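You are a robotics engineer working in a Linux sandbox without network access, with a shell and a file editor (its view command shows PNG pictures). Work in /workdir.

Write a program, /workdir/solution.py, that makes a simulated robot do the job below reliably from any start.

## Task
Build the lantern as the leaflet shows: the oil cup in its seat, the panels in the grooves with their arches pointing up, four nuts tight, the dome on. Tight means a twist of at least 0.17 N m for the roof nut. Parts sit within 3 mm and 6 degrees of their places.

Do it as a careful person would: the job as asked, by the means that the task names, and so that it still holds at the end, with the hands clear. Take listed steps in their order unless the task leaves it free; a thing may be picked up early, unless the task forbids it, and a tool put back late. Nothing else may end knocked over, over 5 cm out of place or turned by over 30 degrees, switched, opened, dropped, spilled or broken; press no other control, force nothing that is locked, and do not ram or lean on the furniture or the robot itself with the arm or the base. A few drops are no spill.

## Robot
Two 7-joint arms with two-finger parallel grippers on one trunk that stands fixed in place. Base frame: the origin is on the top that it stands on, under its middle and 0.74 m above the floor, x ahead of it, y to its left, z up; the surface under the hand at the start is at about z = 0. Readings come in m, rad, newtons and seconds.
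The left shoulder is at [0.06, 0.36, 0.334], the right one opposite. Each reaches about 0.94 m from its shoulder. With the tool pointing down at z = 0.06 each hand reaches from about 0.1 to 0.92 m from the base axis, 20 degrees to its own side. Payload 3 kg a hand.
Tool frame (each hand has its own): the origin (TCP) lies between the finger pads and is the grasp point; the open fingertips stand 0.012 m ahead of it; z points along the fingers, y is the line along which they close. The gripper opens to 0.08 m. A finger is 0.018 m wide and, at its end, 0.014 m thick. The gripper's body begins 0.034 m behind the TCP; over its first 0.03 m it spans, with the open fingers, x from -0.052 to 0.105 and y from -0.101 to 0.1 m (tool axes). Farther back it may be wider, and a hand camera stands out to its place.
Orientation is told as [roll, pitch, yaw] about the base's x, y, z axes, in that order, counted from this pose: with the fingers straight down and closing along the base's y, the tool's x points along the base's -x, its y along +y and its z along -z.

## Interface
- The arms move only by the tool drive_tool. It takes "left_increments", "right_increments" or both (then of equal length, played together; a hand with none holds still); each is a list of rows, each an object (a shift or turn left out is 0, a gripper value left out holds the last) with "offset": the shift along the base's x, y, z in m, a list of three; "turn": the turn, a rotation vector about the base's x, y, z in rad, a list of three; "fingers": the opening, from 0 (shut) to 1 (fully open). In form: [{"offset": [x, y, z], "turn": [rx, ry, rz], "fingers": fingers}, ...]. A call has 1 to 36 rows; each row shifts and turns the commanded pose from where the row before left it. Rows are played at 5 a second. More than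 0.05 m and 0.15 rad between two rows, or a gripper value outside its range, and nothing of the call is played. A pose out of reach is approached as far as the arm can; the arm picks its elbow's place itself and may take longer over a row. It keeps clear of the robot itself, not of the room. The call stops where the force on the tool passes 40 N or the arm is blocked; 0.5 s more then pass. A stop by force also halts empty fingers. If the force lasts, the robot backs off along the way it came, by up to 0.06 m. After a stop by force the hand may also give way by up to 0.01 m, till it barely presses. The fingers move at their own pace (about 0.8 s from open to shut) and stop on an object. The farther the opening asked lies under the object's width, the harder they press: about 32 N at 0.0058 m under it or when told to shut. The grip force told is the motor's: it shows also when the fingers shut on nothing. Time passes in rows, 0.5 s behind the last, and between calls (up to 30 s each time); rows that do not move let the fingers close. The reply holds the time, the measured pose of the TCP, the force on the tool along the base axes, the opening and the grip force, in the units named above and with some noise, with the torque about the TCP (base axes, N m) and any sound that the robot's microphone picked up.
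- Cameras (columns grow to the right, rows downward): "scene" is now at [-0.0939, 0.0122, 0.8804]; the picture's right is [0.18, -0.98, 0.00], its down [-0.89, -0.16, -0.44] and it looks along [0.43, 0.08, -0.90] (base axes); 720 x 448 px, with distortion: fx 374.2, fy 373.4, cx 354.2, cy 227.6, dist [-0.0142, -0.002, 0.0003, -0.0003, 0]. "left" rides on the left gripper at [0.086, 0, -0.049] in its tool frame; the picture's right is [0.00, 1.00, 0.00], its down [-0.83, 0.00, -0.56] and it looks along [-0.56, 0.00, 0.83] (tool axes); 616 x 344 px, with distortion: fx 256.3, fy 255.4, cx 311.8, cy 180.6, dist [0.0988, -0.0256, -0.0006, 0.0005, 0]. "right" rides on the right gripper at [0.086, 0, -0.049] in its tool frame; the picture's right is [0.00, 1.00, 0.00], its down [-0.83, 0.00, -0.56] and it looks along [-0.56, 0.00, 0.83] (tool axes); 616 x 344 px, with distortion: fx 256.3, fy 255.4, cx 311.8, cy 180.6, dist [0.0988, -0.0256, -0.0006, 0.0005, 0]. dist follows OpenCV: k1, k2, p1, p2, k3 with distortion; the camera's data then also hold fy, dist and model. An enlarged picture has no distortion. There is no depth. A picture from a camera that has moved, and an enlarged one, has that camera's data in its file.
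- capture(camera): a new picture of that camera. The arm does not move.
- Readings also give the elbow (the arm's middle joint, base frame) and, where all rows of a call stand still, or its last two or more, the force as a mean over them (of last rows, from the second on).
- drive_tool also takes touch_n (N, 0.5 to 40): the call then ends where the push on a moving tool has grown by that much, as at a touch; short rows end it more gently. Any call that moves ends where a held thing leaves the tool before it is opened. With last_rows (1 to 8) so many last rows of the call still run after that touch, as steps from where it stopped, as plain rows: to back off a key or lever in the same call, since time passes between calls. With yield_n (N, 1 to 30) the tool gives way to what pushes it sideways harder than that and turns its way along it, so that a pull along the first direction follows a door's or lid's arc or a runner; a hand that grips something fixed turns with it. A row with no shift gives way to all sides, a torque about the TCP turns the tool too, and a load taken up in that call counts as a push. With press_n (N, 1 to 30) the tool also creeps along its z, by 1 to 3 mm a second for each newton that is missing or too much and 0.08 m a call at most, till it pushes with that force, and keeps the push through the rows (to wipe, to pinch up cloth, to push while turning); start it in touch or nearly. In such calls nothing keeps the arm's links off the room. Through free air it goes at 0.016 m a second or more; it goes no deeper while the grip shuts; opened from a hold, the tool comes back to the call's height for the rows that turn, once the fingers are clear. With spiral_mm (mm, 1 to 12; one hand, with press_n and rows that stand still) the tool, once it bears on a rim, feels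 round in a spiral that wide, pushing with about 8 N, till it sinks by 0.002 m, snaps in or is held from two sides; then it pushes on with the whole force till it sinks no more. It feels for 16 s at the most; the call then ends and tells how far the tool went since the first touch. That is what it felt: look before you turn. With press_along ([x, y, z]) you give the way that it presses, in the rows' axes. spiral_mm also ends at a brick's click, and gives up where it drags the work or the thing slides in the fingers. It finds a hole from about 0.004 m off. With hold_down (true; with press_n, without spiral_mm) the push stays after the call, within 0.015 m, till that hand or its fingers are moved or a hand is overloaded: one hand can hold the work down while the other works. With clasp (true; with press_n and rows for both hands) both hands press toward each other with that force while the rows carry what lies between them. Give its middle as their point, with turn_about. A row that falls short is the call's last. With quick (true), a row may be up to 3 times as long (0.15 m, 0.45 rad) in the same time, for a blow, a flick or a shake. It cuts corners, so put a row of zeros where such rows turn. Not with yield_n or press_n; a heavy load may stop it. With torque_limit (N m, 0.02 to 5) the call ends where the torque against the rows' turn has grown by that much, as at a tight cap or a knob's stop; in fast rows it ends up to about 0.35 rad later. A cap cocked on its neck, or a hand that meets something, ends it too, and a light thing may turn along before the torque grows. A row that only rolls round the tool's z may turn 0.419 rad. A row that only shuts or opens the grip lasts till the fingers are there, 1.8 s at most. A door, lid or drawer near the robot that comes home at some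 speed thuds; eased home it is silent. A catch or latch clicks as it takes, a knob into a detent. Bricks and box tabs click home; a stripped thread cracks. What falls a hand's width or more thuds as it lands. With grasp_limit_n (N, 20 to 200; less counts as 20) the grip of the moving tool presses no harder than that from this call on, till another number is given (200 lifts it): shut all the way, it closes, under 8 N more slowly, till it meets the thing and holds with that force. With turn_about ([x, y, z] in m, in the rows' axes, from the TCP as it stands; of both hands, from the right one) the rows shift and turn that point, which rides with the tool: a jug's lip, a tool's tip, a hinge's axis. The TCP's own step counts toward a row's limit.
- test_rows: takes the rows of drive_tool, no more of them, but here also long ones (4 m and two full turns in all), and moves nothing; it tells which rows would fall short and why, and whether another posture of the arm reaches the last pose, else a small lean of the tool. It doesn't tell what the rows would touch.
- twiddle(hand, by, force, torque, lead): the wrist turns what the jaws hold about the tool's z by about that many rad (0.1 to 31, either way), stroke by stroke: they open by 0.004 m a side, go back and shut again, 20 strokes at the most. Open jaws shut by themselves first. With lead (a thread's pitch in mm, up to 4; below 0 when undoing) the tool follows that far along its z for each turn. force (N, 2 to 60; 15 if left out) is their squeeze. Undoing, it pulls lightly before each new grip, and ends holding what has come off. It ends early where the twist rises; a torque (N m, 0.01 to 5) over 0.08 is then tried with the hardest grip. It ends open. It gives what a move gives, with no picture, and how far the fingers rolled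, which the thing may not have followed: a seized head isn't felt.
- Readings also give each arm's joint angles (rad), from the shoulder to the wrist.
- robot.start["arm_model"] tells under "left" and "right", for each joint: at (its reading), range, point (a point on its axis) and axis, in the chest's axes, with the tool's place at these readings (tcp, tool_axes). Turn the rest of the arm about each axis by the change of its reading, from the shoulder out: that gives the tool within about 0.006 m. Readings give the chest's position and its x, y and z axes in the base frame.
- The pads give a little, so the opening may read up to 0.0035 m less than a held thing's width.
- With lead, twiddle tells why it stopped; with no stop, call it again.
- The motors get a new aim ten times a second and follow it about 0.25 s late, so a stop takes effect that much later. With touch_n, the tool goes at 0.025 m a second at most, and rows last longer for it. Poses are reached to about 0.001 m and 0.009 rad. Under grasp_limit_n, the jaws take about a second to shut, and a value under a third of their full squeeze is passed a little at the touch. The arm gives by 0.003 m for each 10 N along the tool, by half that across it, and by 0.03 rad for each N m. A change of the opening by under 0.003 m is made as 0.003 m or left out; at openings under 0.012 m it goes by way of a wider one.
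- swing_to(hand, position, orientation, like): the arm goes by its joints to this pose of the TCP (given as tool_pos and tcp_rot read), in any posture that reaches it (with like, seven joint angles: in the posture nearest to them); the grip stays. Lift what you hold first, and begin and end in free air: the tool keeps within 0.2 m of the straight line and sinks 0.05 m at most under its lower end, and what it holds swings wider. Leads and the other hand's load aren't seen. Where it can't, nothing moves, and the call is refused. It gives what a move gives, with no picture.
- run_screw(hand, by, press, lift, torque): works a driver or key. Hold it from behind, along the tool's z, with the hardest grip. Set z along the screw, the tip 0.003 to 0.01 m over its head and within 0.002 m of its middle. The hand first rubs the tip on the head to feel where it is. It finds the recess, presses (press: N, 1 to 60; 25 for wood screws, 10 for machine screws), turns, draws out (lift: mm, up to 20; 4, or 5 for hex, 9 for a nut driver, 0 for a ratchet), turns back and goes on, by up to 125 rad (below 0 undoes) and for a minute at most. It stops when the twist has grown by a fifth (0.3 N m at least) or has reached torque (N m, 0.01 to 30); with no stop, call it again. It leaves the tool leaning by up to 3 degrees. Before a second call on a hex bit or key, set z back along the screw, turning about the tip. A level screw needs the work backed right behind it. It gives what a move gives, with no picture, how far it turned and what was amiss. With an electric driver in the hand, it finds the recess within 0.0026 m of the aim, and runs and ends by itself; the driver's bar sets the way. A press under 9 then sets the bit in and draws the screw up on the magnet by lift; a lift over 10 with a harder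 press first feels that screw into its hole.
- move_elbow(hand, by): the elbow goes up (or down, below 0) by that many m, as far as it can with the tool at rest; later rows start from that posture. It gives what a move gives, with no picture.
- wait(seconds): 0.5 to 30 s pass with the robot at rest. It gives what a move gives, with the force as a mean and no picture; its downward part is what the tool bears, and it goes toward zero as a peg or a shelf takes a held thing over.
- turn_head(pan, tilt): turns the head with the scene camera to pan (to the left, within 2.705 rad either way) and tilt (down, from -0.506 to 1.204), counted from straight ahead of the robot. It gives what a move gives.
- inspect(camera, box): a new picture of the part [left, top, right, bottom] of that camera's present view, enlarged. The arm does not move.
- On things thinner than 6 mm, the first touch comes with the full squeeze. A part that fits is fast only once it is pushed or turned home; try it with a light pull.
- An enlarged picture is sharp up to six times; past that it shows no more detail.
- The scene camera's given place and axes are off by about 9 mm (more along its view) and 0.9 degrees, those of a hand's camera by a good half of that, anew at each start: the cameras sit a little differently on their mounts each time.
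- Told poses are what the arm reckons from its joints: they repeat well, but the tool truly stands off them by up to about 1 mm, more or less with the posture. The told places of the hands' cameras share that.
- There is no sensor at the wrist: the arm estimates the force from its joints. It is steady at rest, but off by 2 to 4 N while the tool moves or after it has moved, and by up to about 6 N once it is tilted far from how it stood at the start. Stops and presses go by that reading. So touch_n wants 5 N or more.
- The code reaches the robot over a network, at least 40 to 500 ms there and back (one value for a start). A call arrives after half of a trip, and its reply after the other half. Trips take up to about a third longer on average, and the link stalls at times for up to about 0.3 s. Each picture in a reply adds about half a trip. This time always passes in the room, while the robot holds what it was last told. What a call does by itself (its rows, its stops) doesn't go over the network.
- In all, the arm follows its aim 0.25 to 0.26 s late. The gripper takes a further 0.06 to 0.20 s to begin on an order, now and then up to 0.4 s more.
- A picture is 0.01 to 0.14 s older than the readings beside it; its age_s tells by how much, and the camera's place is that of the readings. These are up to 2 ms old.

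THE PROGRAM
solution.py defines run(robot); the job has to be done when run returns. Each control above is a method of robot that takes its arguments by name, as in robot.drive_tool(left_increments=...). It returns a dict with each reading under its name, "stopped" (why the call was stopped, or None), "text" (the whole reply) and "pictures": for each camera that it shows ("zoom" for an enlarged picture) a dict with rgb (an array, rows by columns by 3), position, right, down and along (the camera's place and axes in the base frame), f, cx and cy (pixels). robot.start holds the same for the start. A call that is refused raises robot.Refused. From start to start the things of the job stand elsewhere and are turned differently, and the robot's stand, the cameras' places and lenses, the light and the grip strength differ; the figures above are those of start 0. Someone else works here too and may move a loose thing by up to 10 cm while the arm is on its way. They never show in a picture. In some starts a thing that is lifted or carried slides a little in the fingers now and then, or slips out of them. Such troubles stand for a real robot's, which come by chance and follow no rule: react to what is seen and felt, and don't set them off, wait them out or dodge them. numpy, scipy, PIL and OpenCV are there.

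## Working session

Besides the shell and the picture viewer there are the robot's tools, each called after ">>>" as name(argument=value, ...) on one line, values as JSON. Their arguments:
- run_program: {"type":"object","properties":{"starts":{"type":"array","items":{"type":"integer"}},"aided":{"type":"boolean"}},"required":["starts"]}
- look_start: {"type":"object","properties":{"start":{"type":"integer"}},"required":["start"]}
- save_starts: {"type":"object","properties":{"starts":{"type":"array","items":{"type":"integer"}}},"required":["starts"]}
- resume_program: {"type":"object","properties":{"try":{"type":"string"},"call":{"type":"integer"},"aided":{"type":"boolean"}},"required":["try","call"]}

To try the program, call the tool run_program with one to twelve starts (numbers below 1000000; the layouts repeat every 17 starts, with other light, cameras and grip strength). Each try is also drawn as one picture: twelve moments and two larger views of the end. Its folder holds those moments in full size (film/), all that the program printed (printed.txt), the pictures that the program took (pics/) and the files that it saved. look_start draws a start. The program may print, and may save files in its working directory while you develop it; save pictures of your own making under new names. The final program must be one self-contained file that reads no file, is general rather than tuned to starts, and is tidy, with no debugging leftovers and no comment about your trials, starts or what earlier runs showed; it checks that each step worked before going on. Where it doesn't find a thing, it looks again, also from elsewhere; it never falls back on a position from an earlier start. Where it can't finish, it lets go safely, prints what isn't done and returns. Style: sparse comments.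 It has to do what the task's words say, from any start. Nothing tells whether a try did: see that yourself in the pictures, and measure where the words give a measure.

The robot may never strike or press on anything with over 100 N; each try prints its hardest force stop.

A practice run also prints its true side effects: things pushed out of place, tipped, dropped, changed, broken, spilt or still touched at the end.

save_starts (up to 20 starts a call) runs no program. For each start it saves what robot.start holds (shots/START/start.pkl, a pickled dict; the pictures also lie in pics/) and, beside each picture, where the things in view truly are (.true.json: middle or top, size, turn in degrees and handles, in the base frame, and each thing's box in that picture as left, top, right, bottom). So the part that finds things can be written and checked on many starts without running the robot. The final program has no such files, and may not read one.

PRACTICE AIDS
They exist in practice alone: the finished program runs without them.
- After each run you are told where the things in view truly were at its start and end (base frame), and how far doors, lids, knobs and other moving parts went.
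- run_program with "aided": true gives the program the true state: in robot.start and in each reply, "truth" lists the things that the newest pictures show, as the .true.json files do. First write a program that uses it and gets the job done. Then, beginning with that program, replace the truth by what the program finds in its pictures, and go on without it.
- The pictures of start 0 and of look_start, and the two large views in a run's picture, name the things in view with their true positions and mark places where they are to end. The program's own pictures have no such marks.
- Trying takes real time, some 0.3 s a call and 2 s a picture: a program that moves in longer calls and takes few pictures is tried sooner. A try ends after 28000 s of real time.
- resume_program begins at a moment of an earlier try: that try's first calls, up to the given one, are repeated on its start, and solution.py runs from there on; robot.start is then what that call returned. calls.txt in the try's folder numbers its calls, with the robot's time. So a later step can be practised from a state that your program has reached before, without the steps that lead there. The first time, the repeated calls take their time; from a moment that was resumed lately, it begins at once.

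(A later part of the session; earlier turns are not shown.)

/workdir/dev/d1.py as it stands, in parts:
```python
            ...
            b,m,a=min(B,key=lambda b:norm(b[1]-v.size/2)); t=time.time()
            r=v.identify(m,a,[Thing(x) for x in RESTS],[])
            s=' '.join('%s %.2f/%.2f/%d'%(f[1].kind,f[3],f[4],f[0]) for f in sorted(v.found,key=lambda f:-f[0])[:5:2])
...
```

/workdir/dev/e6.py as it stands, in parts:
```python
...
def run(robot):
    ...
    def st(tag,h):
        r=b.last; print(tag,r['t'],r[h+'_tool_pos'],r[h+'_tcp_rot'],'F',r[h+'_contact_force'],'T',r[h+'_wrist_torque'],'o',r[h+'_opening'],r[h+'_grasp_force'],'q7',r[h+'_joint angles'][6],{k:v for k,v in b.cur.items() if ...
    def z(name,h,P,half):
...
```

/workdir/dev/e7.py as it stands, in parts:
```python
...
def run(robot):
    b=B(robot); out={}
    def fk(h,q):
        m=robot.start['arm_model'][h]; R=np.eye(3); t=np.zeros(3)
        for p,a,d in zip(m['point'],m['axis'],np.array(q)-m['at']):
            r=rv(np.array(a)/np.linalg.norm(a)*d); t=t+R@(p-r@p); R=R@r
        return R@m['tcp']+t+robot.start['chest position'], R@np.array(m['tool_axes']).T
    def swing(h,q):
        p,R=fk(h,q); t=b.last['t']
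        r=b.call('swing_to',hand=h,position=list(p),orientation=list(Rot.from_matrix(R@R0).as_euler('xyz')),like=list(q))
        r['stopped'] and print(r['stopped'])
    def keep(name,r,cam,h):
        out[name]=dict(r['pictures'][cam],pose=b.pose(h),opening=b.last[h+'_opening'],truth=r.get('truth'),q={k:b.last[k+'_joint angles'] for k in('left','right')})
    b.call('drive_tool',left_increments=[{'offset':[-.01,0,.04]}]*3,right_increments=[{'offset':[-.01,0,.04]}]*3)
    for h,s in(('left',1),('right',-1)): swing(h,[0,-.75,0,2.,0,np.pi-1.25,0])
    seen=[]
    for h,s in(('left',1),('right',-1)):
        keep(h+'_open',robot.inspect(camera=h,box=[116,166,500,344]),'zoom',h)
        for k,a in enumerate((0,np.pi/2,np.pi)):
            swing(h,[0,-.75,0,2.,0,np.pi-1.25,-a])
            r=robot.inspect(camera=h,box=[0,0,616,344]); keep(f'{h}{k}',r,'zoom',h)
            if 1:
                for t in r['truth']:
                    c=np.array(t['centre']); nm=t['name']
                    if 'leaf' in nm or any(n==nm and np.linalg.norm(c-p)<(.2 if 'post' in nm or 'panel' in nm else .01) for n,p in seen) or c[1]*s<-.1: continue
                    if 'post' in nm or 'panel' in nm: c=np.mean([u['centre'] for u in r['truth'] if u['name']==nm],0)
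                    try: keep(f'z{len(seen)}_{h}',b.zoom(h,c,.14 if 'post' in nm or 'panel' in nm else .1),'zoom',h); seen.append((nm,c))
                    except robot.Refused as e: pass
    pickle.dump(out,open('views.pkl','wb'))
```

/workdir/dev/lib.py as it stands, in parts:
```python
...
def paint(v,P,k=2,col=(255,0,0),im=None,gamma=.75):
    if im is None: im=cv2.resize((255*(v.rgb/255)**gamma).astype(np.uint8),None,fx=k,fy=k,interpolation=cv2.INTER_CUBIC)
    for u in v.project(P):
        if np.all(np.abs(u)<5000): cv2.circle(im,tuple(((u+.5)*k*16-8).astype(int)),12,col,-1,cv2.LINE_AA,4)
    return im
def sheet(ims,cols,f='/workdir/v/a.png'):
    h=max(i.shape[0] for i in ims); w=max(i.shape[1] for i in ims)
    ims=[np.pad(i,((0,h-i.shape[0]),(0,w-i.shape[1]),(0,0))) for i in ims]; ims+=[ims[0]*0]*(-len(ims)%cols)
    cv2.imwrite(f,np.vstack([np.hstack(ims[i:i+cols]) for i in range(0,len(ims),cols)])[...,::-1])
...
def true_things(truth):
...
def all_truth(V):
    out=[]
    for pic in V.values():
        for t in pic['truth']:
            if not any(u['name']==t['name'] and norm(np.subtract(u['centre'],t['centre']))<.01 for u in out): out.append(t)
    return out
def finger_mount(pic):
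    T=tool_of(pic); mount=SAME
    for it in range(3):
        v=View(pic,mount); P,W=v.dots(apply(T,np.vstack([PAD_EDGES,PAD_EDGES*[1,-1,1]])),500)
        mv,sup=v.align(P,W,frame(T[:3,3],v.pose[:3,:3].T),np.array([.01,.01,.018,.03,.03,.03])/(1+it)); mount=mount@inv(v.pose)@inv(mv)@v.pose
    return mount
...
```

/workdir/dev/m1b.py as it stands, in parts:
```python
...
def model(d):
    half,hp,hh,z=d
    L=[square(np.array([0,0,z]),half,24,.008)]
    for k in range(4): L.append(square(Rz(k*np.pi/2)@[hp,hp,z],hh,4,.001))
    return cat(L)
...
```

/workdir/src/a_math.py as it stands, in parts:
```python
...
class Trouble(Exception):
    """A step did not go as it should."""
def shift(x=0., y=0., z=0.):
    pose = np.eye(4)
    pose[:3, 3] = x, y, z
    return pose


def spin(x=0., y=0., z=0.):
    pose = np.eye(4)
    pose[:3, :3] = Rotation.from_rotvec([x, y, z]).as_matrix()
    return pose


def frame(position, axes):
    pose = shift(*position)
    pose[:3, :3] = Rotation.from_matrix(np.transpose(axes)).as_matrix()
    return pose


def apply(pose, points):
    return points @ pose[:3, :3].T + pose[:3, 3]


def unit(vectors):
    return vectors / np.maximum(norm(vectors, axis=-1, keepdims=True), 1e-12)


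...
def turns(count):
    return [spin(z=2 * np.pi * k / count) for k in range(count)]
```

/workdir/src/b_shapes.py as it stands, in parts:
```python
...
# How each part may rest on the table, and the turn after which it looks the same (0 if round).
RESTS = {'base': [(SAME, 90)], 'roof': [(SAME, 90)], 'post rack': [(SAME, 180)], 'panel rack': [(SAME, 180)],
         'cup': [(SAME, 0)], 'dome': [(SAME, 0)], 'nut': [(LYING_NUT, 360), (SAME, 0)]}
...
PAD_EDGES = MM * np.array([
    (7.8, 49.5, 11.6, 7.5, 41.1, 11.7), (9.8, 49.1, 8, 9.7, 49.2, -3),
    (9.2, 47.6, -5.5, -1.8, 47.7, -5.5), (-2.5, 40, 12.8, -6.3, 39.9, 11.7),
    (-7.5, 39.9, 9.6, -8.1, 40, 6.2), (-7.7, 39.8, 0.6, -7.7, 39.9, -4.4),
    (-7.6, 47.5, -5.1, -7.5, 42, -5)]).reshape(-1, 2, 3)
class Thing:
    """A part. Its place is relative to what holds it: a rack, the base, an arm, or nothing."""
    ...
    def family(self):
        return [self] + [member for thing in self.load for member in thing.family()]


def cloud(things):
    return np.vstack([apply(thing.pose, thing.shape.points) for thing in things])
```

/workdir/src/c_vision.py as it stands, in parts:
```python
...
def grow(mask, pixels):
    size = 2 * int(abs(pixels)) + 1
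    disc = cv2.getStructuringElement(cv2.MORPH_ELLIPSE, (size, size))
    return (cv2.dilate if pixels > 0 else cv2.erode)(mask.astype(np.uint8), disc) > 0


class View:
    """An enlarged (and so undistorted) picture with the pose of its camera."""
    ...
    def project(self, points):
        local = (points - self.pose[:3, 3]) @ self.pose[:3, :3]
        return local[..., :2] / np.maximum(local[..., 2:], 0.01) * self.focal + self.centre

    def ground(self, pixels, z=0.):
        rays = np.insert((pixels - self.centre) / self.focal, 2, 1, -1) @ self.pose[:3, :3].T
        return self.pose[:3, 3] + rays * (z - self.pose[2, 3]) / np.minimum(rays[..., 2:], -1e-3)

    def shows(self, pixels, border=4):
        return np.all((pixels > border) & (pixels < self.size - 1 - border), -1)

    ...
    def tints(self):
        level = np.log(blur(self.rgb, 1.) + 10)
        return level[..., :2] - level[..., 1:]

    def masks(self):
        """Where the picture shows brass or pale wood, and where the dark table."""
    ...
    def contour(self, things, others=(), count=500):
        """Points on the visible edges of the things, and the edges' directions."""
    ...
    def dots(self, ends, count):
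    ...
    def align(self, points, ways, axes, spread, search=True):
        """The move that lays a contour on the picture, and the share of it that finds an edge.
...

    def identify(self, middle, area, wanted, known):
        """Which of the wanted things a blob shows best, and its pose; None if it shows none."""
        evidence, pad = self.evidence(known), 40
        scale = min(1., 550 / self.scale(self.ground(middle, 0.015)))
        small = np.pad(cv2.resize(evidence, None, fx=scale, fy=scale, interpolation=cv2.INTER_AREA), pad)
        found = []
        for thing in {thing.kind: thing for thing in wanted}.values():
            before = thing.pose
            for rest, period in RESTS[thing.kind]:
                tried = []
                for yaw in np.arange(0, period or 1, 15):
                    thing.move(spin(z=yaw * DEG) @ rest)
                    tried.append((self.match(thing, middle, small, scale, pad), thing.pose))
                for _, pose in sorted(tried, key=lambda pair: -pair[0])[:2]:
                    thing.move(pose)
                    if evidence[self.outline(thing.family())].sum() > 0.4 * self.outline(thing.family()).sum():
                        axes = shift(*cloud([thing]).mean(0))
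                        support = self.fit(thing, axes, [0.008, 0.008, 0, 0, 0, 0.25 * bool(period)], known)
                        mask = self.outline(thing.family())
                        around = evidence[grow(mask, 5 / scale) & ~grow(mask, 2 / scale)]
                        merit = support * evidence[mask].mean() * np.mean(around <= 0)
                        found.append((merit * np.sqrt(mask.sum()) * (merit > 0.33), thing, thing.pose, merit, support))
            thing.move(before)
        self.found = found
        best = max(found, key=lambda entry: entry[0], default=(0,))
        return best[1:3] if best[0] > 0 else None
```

View /workdir/v/a.png

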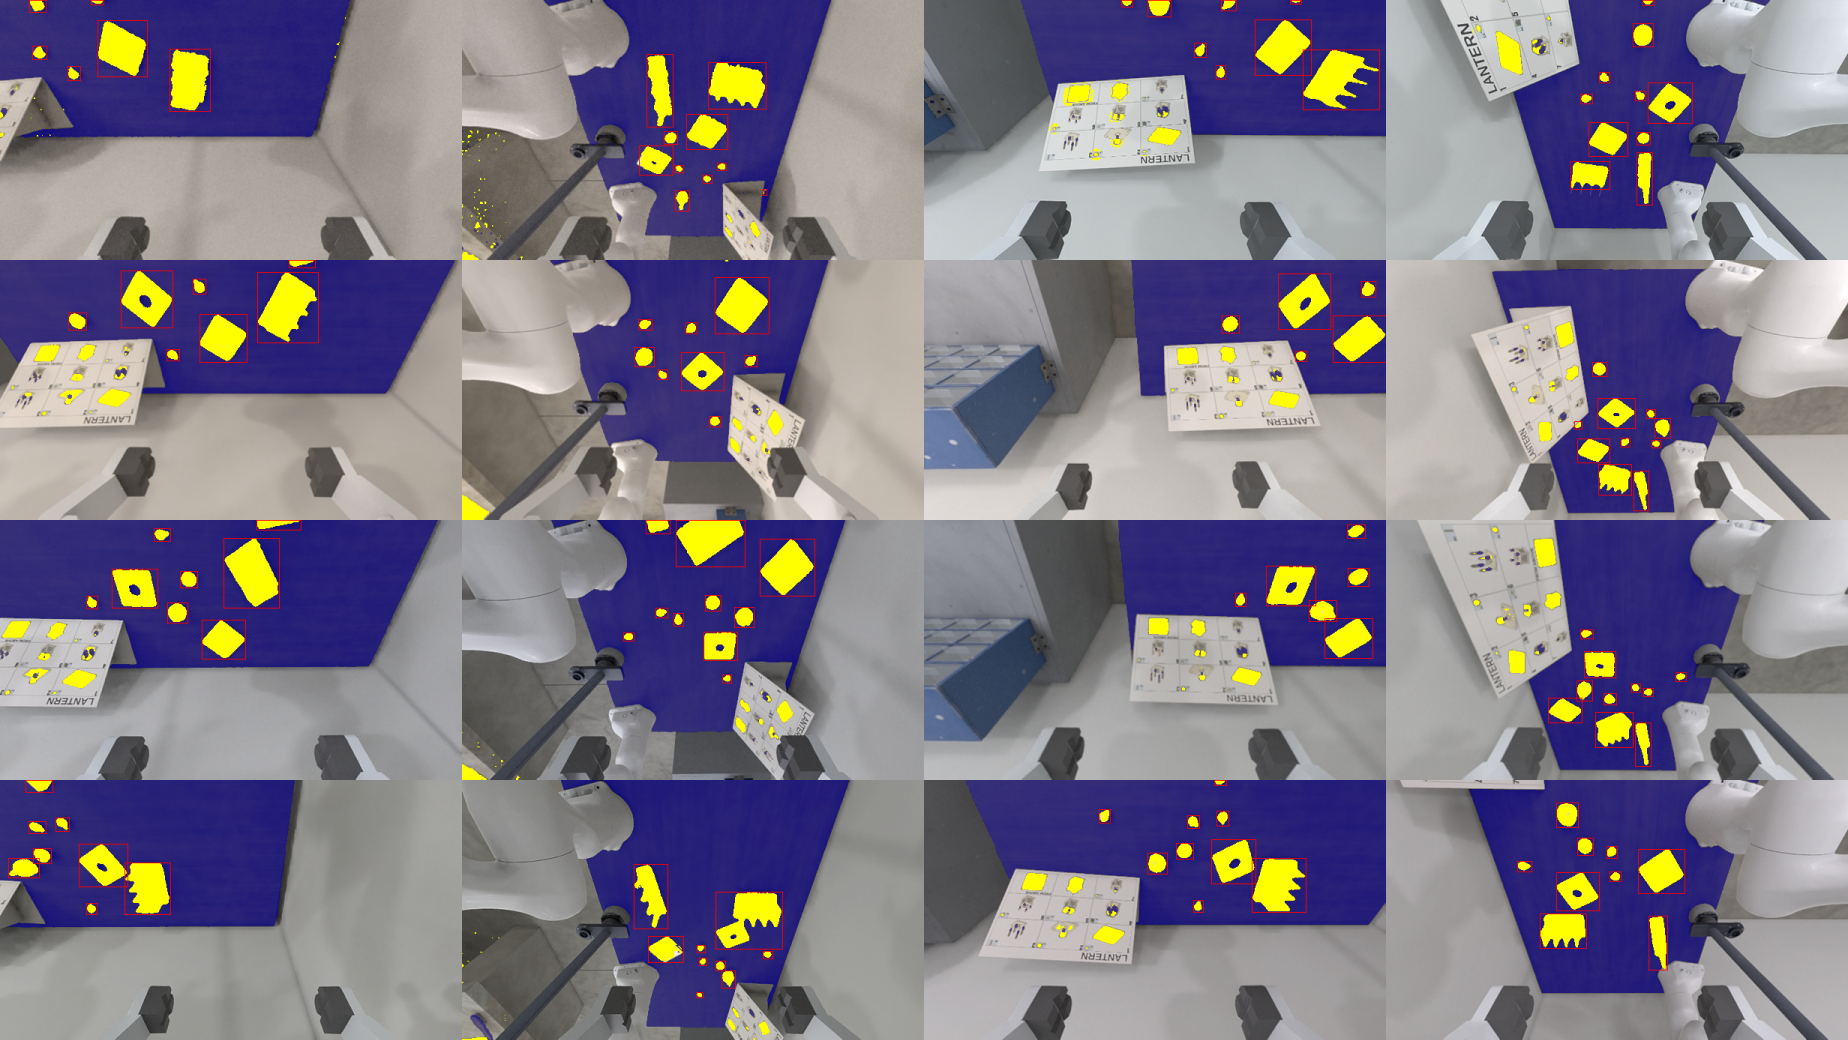

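```bash
cd /workdir; cat > dev/d2.py <<'E'
exec(open('/workdir/dev/lib.py').read())
ims=[]
for st,k in((48,'z2_left'),(2,'z2_left'),(23,'z3_left'),(48,'z1_left'),(23,'z1_left'),(2,'z4_right')):
    V=pickle.load(open(f'runs/010_start{st}/views.pkl','rb')); tr=true_things(all_truth(V)); h=k.split('_')[1]
    v=View(V[k],finger_mount(V[h+'_open'])); im=paint(v,np.zeros((0,3)),1)
    for t in tr:
        if v.shows(v.project(cloud(t.family()))).mean()>.3:
            s=v.fit(t,t.pose,[.008,.008,0,0,0,.05]) if t.kind!='nut' else 0; print(st,t.kind,round(s,2)); paint(v,v.contour(t.family())[0],1,im=im)
    ims.append(im)
sheet(ims,3)
E
python3 dev/d2.py
```

```text
48 post rack 0.85
48 roof 0.69
48 panel rack 0.68
48 nut 0
23 roof 0.71
2 dome 0.63
```

View /workdir/v/a.png

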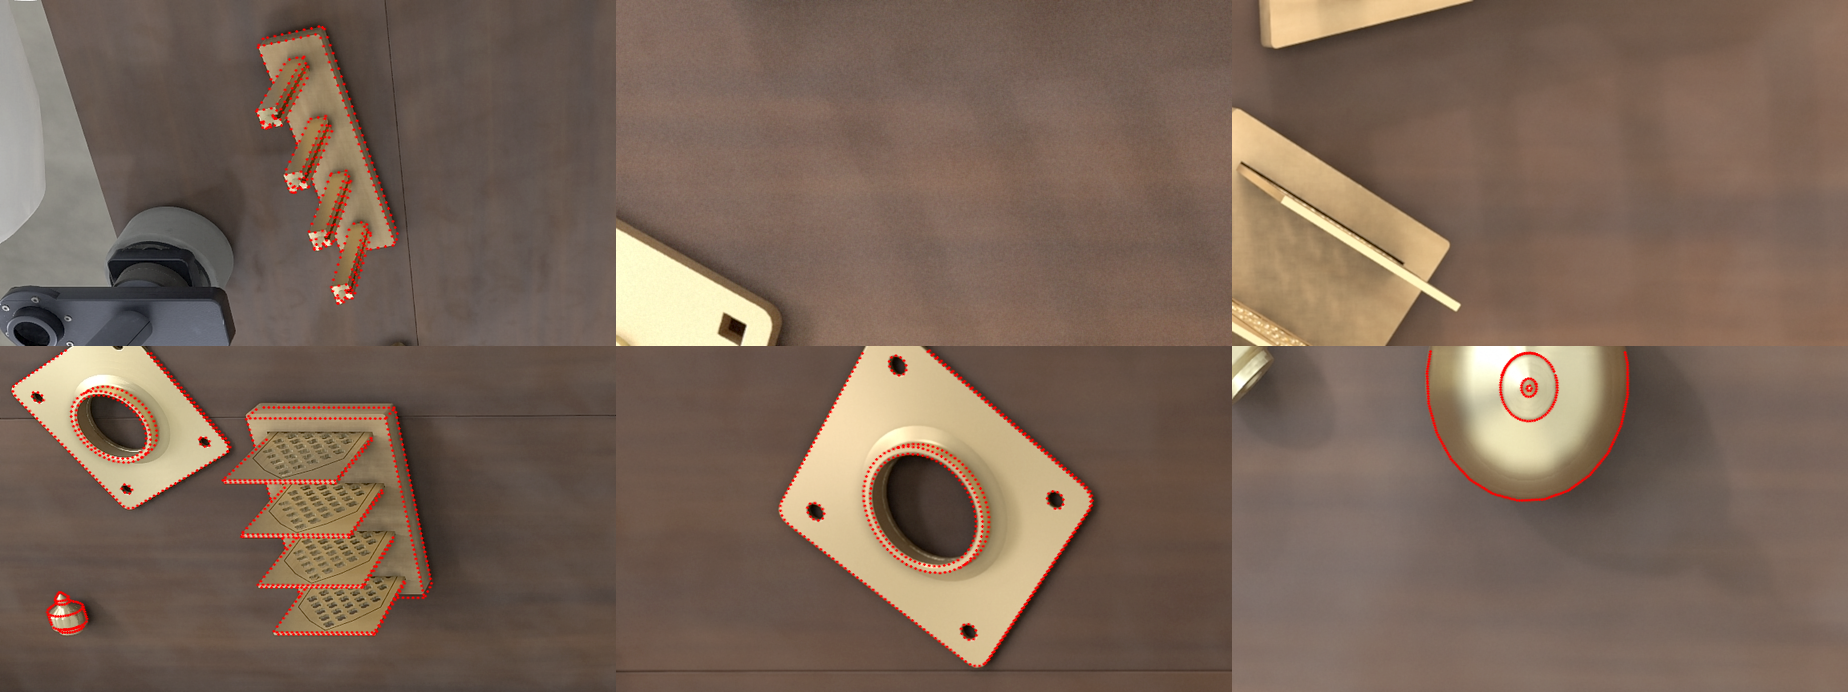

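```bash
cd /workdir; sed -i "s/'post rack': \[(SAME, 180)\]/'post rack': [(SAME, 360)]/" src/b_shapes.py
cat > src/d_arm.py <<'E'


# ---------------------------------------------------------------- arms

REST = np.array([0, -0.75, 0, 2., 0, np.pi - 1.25, 0])


def hand_balls(opening):
    """Balls (x, y, z, radius) that fill the hand in the tool frame; the fingers come first."""
    half = opening / MM / 2
    balls = [(x, side * (half + out), z, r) for side in (-1, 1)
             for x, out, z, r in ((-2, 7, 4.5, 7.5), (2, 7, 4.5, 7.5), (0, 9, -8, 9), (0, 16, -24, 11))]
    balls += [(0, y, -53, 19) for y in range(-84, 85, 21)] + [(0, y, -76, 31) for y in range(-72, 73, 36)]
    balls += [(93, 0, -63, 14), (70, 0, -74, 20), (42, 0, -76, 22), (-37, 0, -61, 18)]
    return MM * np.array(balls)


def filling(thing):
    """Balls (x, y, z, radius) that fill a part in its own frame."""
    balls = []
    for x, y, _, low, high in thing.shape.bulk:
        half = np.array([x, y, (high - low) / 2])
        radius = np.clip(half.min(), 0.008, 0.015)
        spans = [np.linspace(-1, 1, 1 + int(np.ceil(h / 0.012))) * h for h in np.maximum(half - radius, 0)]
        balls += [(*at + [0, 0, (low + high) / 2], radius) for at in np.stack(np.meshgrid(*spans), -1).reshape(-1, 3)]
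    return np.array(balls)


def placed(poses, balls):
    return balls[:, :3] @ np.swapaxes(poses[..., :3, :3], -1, -2) + poses[..., None, :3, 3]


def distance(points, boxes):
    """Distance from each point to the nearest of the rounded boxes."""
    nearest = np.full(points.shape[:-1], np.inf)
    for pose, (x, y, corner, low, high) in boxes:
        local = apply(inv(pose), points)
        side = norm(np.maximum(np.abs(local[..., :2]) - [x - corner, y - corner], 0), axis=-1) - corner
        over = np.maximum(low - local[..., 2], local[..., 2] - high)
        nearest = np.minimum(nearest, np.hypot(np.maximum(side, 0), np.maximum(over, 0)))
    return nearest


class Chain:
    """Kinematics of an arm, for many postures at once."""

    def __init__(self, model, chest):
        self.zero = np.array(model['at'])
        self.low, self.high = np.transpose(model['range'])
        self.points, self.axes = np.add(model['point'], chest), unit(np.array(model['axis']))
        self.tip = frame(np.add(model['tcp'], chest), model['tool_axes'])
        self.cross = np.cross(np.eye(3), self.axes[:, None])
        (_, shoulder, _, elbow, wrist, _, flange), a = self.points, self.axes
        balls = [(0, shoulder + s * a[1], 0.062) for s in (-0.07, 0, 0.07)]
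        balls += [(2, shoulder + s * a[2], 0.062) for s in (0.1, 0.18, 0.25)]
        balls += [(3, elbow + s * a[3], 0.06) for s in (-0.055, 0, 0.055)]
        balls += [(4, wrist - s * a[4] + t * a[5], r) for s, t, r in
                  ((0.3, 0, 0.062), (0.23, 0, 0.06), (0.15, 0.06, 0.045), (0.08, 0.075, 0.045), (0, 0.075, 0.055))]
        balls += [(5, wrist, 0.056)] + [(5, flange - s * a[6], 0.052) for s in (0.135, 0.09, 0.04)]
        self.link = np.array([ball[0] for ball in balls])
        self.centres = np.array([[*ball[1], 1] for ball in balls])
        self.radii = np.array([ball[2] for ball in balls])

    def links(self, joints):
        angle = (joints - self.zero)[..., None, None]
        turn = np.eye(3) + np.sin(angle) * self.cross + (1 - np.cos(angle)) * (self.cross @ self.cross)
        links = np.tile(SAME, turn.shape[:-2] + (1, 1))
        links[..., :3, :3] = turn
        links[..., :3, 3] = self.points - (turn @ self.points[..., None])[..., 0]
        for k in range(1, 7):
            links[..., k, :, :] = links[..., k - 1, :, :] @ links[..., k, :, :]
        return links

    def tool(self, joints):
        return self.links(joints)[..., 6, :, :] @ self.tip

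    def balls(self, joints):
        return (self.links(joints)[..., self.link, :3, :] @ self.centres[..., None])[..., 0]

    def jacobian(self, joints):
        links = self.links(joints)
        tool = links[:, 6] @ self.tip
        axes = (links[..., :3, :3] @ self.axes[..., None])[..., 0]
        points = (links[..., :3, :3] @ self.points[..., None])[..., 0] + links[..., :3, 3]
        return tool, np.concatenate([np.cross(axes, tool[:, None, :3, 3] - points), 0.3 * axes], 2).swapaxes(1, 2)

    def solve(self, joints, goals, rounds=8):
        """The postures near the given ones that reach the goals, and whether they do."""
        for _ in range(rounds):
            tool, rates = self.jacobian(joints)
            way, turn = gap(tool, goals)
            error = np.c_[way, 0.3 * turn]
            across = rates.swapaxes(1, 2)
            step = (across @ np.linalg.solve(rates @ across + 2e-4 * np.eye(6), error[..., None]))[..., 0]
            step /= np.maximum(1, np.abs(step).max(1, keepdims=True) / 0.5)
            joints = np.clip(joints + step, self.low + 0.05, self.high - 0.05)
        return joints, norm(error, axis=1) < 5e-4

    def guesses(self, goals):
        """A rough posture for each goal, with the elbow swung at random."""
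        joints = np.tile([0, 0.1, 0, 2.1, 0, 0.95, 0], (len(goals), 1))
        way = goals[:, :3, 3] - self.points[1]
        swing = RANDOM.normal(0, 0.8, len(goals))
        side = np.sign(self.axes[0, 2])
        joints[:, 0] = side * (np.arctan2(way[:, 1], way[:, 0]) + swing)
        joints[:, 2] = -swing * np.sign(self.axes[2, 2])
        joints[:, [1, 4]] += RANDOM.normal(0, 0.4, (len(goals), 2))
        joints[:, 6] = np.sum(gap(self.tool(joints), goals)[1] * self.tool(joints)[:, :3, 2], 1)
        joints[:, 6] *= np.sign(self.axes[6] @ self.tip[:3, 2])
        middle = (self.low[6] + self.high[6]) / 2 + RANDOM.normal(0, 0.4, len(goals))
        joints[:, 6] = (joints[:, 6] - middle + np.pi) % (2 * np.pi) + middle - np.pi
        return np.clip(joints, self.low + 0.1, self.high - 0.1)


class Arm:
    """One arm with its hand and camera."""

    def __init__(self, name, cell):
        self.name, self.cell, self.load = name, cell, []
        self.chain = Chain(cell.readings['arm_model'][name], cell.readings['chest position'])
        self.mount, self.wood = SAME, np.zeros(2)
        self.lens = cell.readings['pictures'][name]
        self.eye = inv(self.pose) @ View(self.lens).pose

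    def reading(self, key):
        return np.array(self.cell.readings[f'{self.name}_{key}'])

    @property
    def pose(self):
        pose = shift(*self.reading('tool_pos'))
        pose[:3, :3] = Rotation.from_euler('xyz', self.reading('tcp_rot')).as_matrix()
        return pose @ FINGERS_DOWN

    @property
    def joints(self):
        return self.reading('joint angles')

    @property
    def opening(self):
        return float(self.reading('opening'))

    def look(self, points=None, margin=0.01):
        """A picture enlarged round the points, or of the whole view."""
        size = np.array(self.lens['rgb'].shape[1::-1])
        low, high = np.zeros(2), size
        if points is not None:
            local = apply(inv(self.pose @ self.eye @ self.mount), points)
            depth = np.maximum(local[:, 2:], 0.02)
            flat = np.vstack([local[:, :2] - margin, local[:, :2] + margin]) / np.vstack([depth, depth])
            pixels = flat * self.lens['f'] + [self.lens['cx'], self.lens['cy']]
            low, high = np.clip([pixels.min(0), pixels.max(0)], 0, size)
            half = size / 2 * np.clip(np.max((high - low) / size), 1 / 6, 1)
            middle = np.clip((low + high) / 2, half, size - half)
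            low, high = middle - half, middle + half
        box = [int(round(edge)) for edge in (*low, *high)]
        view = View(self.cell.call('inspect', camera=self.name, box=box)['pictures']['zoom'], self.mount)
        view.wood = self.wood
        view.fingers = [Thing('finger', self.pose @ side @ shift(y=self.opening / 2)) for side in turns(2)]
        return view

    def calibrate(self):
        """Finds how the camera sits on its mount from its view of the open fingers."""
        self.grip(0.08)
        edges = apply(self.pose, np.vstack([PAD_EDGES, PAD_EDGES * [1, -1, 1]]))
        for _ in range(3):
            view = self.look(edges.reshape(-1, 3), 0.016 if self.mount is SAME else 0.005)
            told = view.pose @ inv(self.mount)
            for spread in np.outer([1, 1 / 2, 1 / 3], [0.01, 0.01, 0.018, 0.03, 0.03, 0.03]):
                move, support = view.align(*view.dots(edges, 500), frame(self.pose[:3, 3], told[:3, :3].T), spread)
                view.pose = inv(move) @ view.pose
            if support > 0.85:
                self.mount = inv(told) @ view.pose
                return
        raise Trouble(f'the {self.name} camera does not show the fingers clearly')

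    def drive(self, rows, **options):
        reply = self.cell.call('drive_tool', **{self.name + '_increments': rows}, **options)
        return reply['stopped']

    def grip(self, opening):
        self.drive([{'fingers': min(1., opening / 0.08)}])

    def go(self, goal, step=0.04, opening=None, touch=None):
        """Moves the tool straight to a pose. With touch, tells whether it met something first."""
        way, turn = gap(self.pose, goal)
        count = int(np.clip(np.ceil(max(norm(way) / step, norm(turn) / 0.13)), 1, 36))
        rows = [{'offset': (way / count).tolist(), 'turn': (turn / count).tolist()} for _ in range(count)]
        if opening is not None:
            rows[0]['fingers'] = min(1., opening / 0.08)
        stopped = self.drive(rows, **({'touch_n': touch} if touch else {}))
        if stopped and touch and 'force' in stopped:
            return True
        way, turn = gap(self.pose, goal)
        if stopped or norm(way) > 0.005 or norm(turn) > 0.04:
            raise Trouble(stopped or f'the {self.name} hand fell short of its goal')
        return False

    def rise(self, height, **options):
        return self.go(shift(z=height) @ self.pose, **options)

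    def swing(self, joints):
        pose = self.chain.tool(joints)
        angles = Rotation.from_matrix((pose @ FINGERS_DOWN)[:3, :3]).as_euler('xyz')
        reply = self.cell.call('swing_to', hand=self.name, position=pose[:3, 3].tolist(),
                               orientation=angles.tolist(), like=joints.tolist())
        if reply['stopped'] or np.abs(self.joints - joints).max() > 0.2:
            raise Trouble(reply['stopped'] or f'the {self.name} arm came to another posture than planned')

    def room(self, joints, boxes):
        """Clearance of each of the arm's balls from the room, the other arm and its own upper end."""
        chain, other = self.chain, self.cell.other(self)
        balls = chain.balls(joints)
        room = np.minimum(distance(balls, boxes), balls[..., 2]) - chain.radii
        room[..., :3] = np.inf
        hand = hand_balls(0.08)
        theirs = np.vstack([other.chain.balls(other.joints), placed(other.pose, hand)])
        apart = norm(balls[..., None, :] - theirs, axis=-1) - np.r_[other.chain.radii, hand[:, 3]]
        room = np.minimum(room, apart.min(-1) - chain.radii - 0.02)
        ends = np.concatenate([balls[..., -7:, :], placed(chain.tool(joints), hand)], -2)
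        own = (norm(ends[..., None, :] - balls[..., None, :6, :], axis=-1) - 0.062).min(-1)
        own = np.minimum(own, distance(ends, [self.cell.columns[self.name]]))
        return np.concatenate([room, own - np.r_[chain.radii[-7:], hand[:, 3]]], -1)

    def rate(self, paths, opening, spare=()):
        """Cost of each path of tool poses (inf if it can't be done), and the posture at its last pose."""
        boxes, hand, chain = self.cell.boxes(spare), hand_balls(opening), self.chain
        spots = placed(paths, hand)
        floor = spots[..., 2] + 0.02 * (np.arange(len(hand)) < 8)
        room = (np.minimum(distance(spots, boxes), floor) - hand[:, 3]).min((1, 2))
        costs, postures = np.full(len(paths), np.inf), np.zeros((len(paths), 7))
        free = np.flatnonzero(room > 0.002)
        if not len(free):
            return costs, postures
        tries = int(np.clip(500 // len(free), 8, 60))
        index = np.repeat(free, tries)
        joints = chain.solve(chain.guesses(paths[index, 0]), paths[index, 0], 14)[0]
        worst = np.zeros(len(index))
        for k in range(paths.shape[1]):
            joints, reached = chain.solve(joints, paths[index, k], 6)
            limit = np.minimum(joints - chain.low, chain.high - joints).min(1)
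            clear = self.room(joints, boxes).min(1)
            supple = np.linalg.svd(chain.jacobian(joints)[1], compute_uv=False)[:, -1]
            cost = (3 * np.maximum(0.35 - limit, 0) + 15 * np.maximum(0.06 - clear, 0)
                    + 20 * np.maximum(0.09 - supple, 0) + 0.05 * np.sum(joints[:, [2, 4]] ** 2, 1))
            worst = np.maximum(worst, np.where(reached & (limit > 0.07) & (clear > 0.01), cost, np.inf))
        worst += 0.03 * np.abs(joints - self.joints)[:, :6].max(1)
        best = np.arange(len(free)) * tries + worst.reshape(-1, tries).argmin(1)
        costs[free], postures[free] = worst[best] + 40 * np.maximum(0.015 - room[free], 0), joints[best]
        return costs, postures

    def passable(self, stops):
        """Whether hand, load and arm stay clear, and the tool upright, between these postures."""
        joints = np.vstack([np.linspace(a, b, 2 + int(np.abs(b - a).max() / 0.04)) for a, b in zip(stops, stops[1:])])
        tools, boxes = self.chain.tool(joints), self.cell.boxes()
        balls = np.vstack([hand_balls(self.opening)] + [np.c_[placed(thing.place, filling(thing)), filling(thing)[:, 3]]
                                                        for thing in self.load])
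        spots = placed(tools, balls)
        room = np.minimum(distance(spots, boxes + [self.cell.columns[self.name]]), spots[..., 2]) - balls[:, 3]
        room = np.c_[room, self.room(joints, boxes)]
        lean = np.arccos(np.clip(-tools[:, 2, 2], -1, 1))
        return (np.all(room > np.minimum(np.minimum(room[0], room[-1]) - 0.004, 0.022))
                and lean.max() < max(lean[0], lean[-1]) + (0.3 if self.load else 0.8))

    def travel(self, goal):
        """Swings to a posture by a clear route."""
        start = self.joints
        if np.abs(goal - start).max() < 0.02:
            return
        ends = np.array([start, goal])
        routes = [[]]
        for height in (0.05, 0.13):
            over = self.chain.solve(ends, shift(z=height) @ self.chain.tool(ends))[0]
            routes += [[over[0]], [over[1]], list(over)]
        for count in range(80):
            between = over.mean(0) + RANDOM.normal(0, 0.005 * count, 7)
            between[:6] += RANDOM.uniform(0, 1) * (REST - between)[:6]
            between = np.clip(between, self.chain.low + 0.15, self.chain.high - 0.15)
            routes.append([over[0], between, over[1]] if count % 2 else [between])
        for route in routes:
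            stops = [start, *route, goal]
            if self.passable(stops):
                for a, b in zip(stops, stops[1:]):
                    legs = int(np.ceil(np.max(np.abs(b - a) / [1, 1, 1, 1.2, 1.2, 1.2, 3])))
                    for joints in np.linspace(a, b, legs + 1)[1:]:
                        self.swing(joints)
                return
        raise Trouble(f'no clear way for the {self.name} arm')

    def park(self, roll=None):
        self.travel(np.r_[REST[:6], np.clip(self.joints[6], -2.5, 1) if roll is None else roll])
E
cat > src/e_cell.py <<'E'


# ---------------------------------------------------------------- the room

class Cell:
    """The robot, the room round it and the parts on the table."""

    def __init__(self, robot):
        self.robot, self.readings = robot, dict(robot.start)
        self.arms = [Arm(name, self) for name in ('left', 'right')]
        self.columns = {arm.name: (shift(*arm.chain.points[1, :2]) @ shift(-0.01), (0.085, 0.075, 0.07, 0, 0.3))
                        for arm in self.arms}
        self.fixtures, self.leaflet = [], []
        self.grid = np.stack(np.meshgrid(np.arange(0, 1.1, 0.005), np.arange(-1.2, 1.2, 0.005), 0), -1)[:, :, 0]
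        self.bare = np.zeros(self.grid.shape[:2], bool)
        self.things, self.missing = [], []

    def call(self, name, **arguments):
        try:
            reply = getattr(self.robot, name)(**arguments)
        except self.robot.Refused as refusal:
            raise Trouble(f'{name} was refused: {refusal}')
        self.readings.update(reply)
        return reply

    def other(self, arm):
        return self.arms[arm is self.arms[0]]

    def standing(self):
        """All parts whose place is known and that are not in a hand."""
        return [member for thing in self.things if thing.holder is None and thing not in self.missing
                for member in thing.family()]

    def known(self):
        return self.standing() + [thing for arm in self.arms for thing in arm.load]

    def boxes(self, spare=()):
        return self.fixtures + [(thing.pose, box) for thing in self.standing() if thing not in spare
                                for box in thing.shape.bulk]

    def survey(self, things):
        """Raises both arms, calibrates their cameras, maps the room and finds the things."""
        self.things, self.missing = list(things), list(things)
        lift = [{'offset': [-0.01, 0, 0.04]}] * 3
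        self.call('drive_tool', left_increments=lift, right_increments=lift)
        for arm in self.arms:
            arm.swing(REST)
        for arm in self.arms:
            arm.calibrate()
        for roll in (0, -np.pi / 2):
            for arm in self.arms:
                arm.park(roll)
                view = arm.look()
                pixels = view.project(self.grid)
                seen = view.shows(pixels) & (norm(self.grid - view.pose[:3, 3], axis=2) < 1.25)
                columns, rows = pixels[seen].round().astype(int).T
                if not roll:
                    x, y, _ = self.grid[seen].T
                    arm.wood = view.wood = np.median(view.tints()[rows, columns][(x < 0.45) & (abs(y) < 0.45)], 0)
                self.bare[seen] |= grow(grow(np.logical_or(*view.masks()), -2), 2)[rows, columns]
                self.scan(arm, view)
        self.map_room()
        self.find()

    def map_room(self):
        """Puts walls at the table's far and left edges, and the leaflet where the table is covered."""
        _, labels, stats, _ = cv2.connectedComponentsWithStats(grow(self.bare, -4).astype(np.uint8))
        table = grow(labels == 1 + np.argmax(stats[1:, 4]), 4)
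        xs, ys = self.grid[0, :, 0], self.grid[:, 0, 1]
        self.far, (self.right, self.left) = xs[table.sum(0) > 40].max(), ys[table.sum(1) > 40][[0, -1]]
        self.fixtures = [(shift(self.far + 0.995), (1, 3, 0, -1, 3)), (shift(y=self.left + 1), (3, 1, 0, -1, 3)),
                         (shift(-0.02), (0.07, 0.05, 0.05, 0, 0.9)), (shift(0.02), (0.07, 0.04, 0.02, 0, 0.2))]
        x, y = self.grid[..., 0], self.grid[..., 1]
        covered = ~table & (x > 0.3) & (x < self.far - 0.02) & (y > self.right + 0.02) & (y < self.left - 0.03)
        count, labels, stats, _ = cv2.connectedComponentsWithStats(grow(covered, -5).astype(np.uint8))
        if count > 1:
            covered &= grow(labels == 1 + np.argmax(stats[1:, 4]), 10)
            rows = np.flatnonzero(covered.sum(1) > 3)
            front = np.c_[xs[covered[rows].argmax(1)], ys[rows]]
            near = front[front[:, 1] > front[-1, 1] - 0.3].astype(np.float32)
            dx, dy, x0, y0 = cv2.fitLine(near, cv2.DIST_L1, 0, 1e-3, 1e-3).ravel()
            corner = shift(x0 + (front[-1, 1] - y0) * dx / dy, front[-1, 1]) @ spin(z=-np.arctan(dx / dy))
            self.leaflet = [Thing('leaflet', corner)]
            self.fixtures += [(corner @ shift(0.097, -0.22), (0.102 - 0.024 * k, 0.228, 0, 0, 0.068 * (k + 1)))
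                              for k in range(4)]

    def scan(self, arm, view):
        """Looks closely at each blob of the view that no known part explains."""
        for bounds, middle, area in list(view.blobs(self.known())):
            spot = view.ground(middle, 0.015)
            if not self.missing or not view.shows(bounds, 1).all() or spot[0] < 0 or norm(spot - view.pose[:3, 3]) > 1.1:
                continue
            corners = np.stack(np.meshgrid(*bounds.T), -1).reshape(-1, 2)
            close = arm.look(view.ground(corners, 0.015), 0.025)
            aim = close.project(spot)
            for _ in range(3):
                blobs = [blob for blob in close.blobs(self.known()) if close.shows(blob[0], 1).all()]
                found = blobs and self.missing and close.identify(
                    min(blobs, key=lambda blob: norm(blob[1] - aim))[1], self.missing, self.known())
                if not found:
                    break
                thing, pose = found
                thing.move(pose)
                self.missing.remove(thing)

    def find(self):
        """Looks from above, all round, for the things that are missing."""
        for roll in (-np.pi, -np.pi / 2, 0, np.pi / 2, -2.4, -0.8):
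            for arm in self.arms:
                if self.missing:
                    self.other(arm).park()
                    arm.park(roll)
                    self.scan(arm, arm.look())
E
python3 - <<'E'
s=open('src/c_vision.py').read()
s=s.replace("def identify(self, middle, area, wanted, known)","def identify(self, middle, wanted, known)")
open('src/c_vision.py','w').write(s)
E
sed -i 's/r=v.identify(m,a,/r=v.identify(m,/' dev/d1.py; python3 dev/d1.py | grep "48 z2"
```

```text
48 z2_left post rack [ 2.5 -0.9 -0.1] 0.5s | post rack 0.82/0.86/112 cup 0.13/0.32/0 nut 0.11/0.31/0
```

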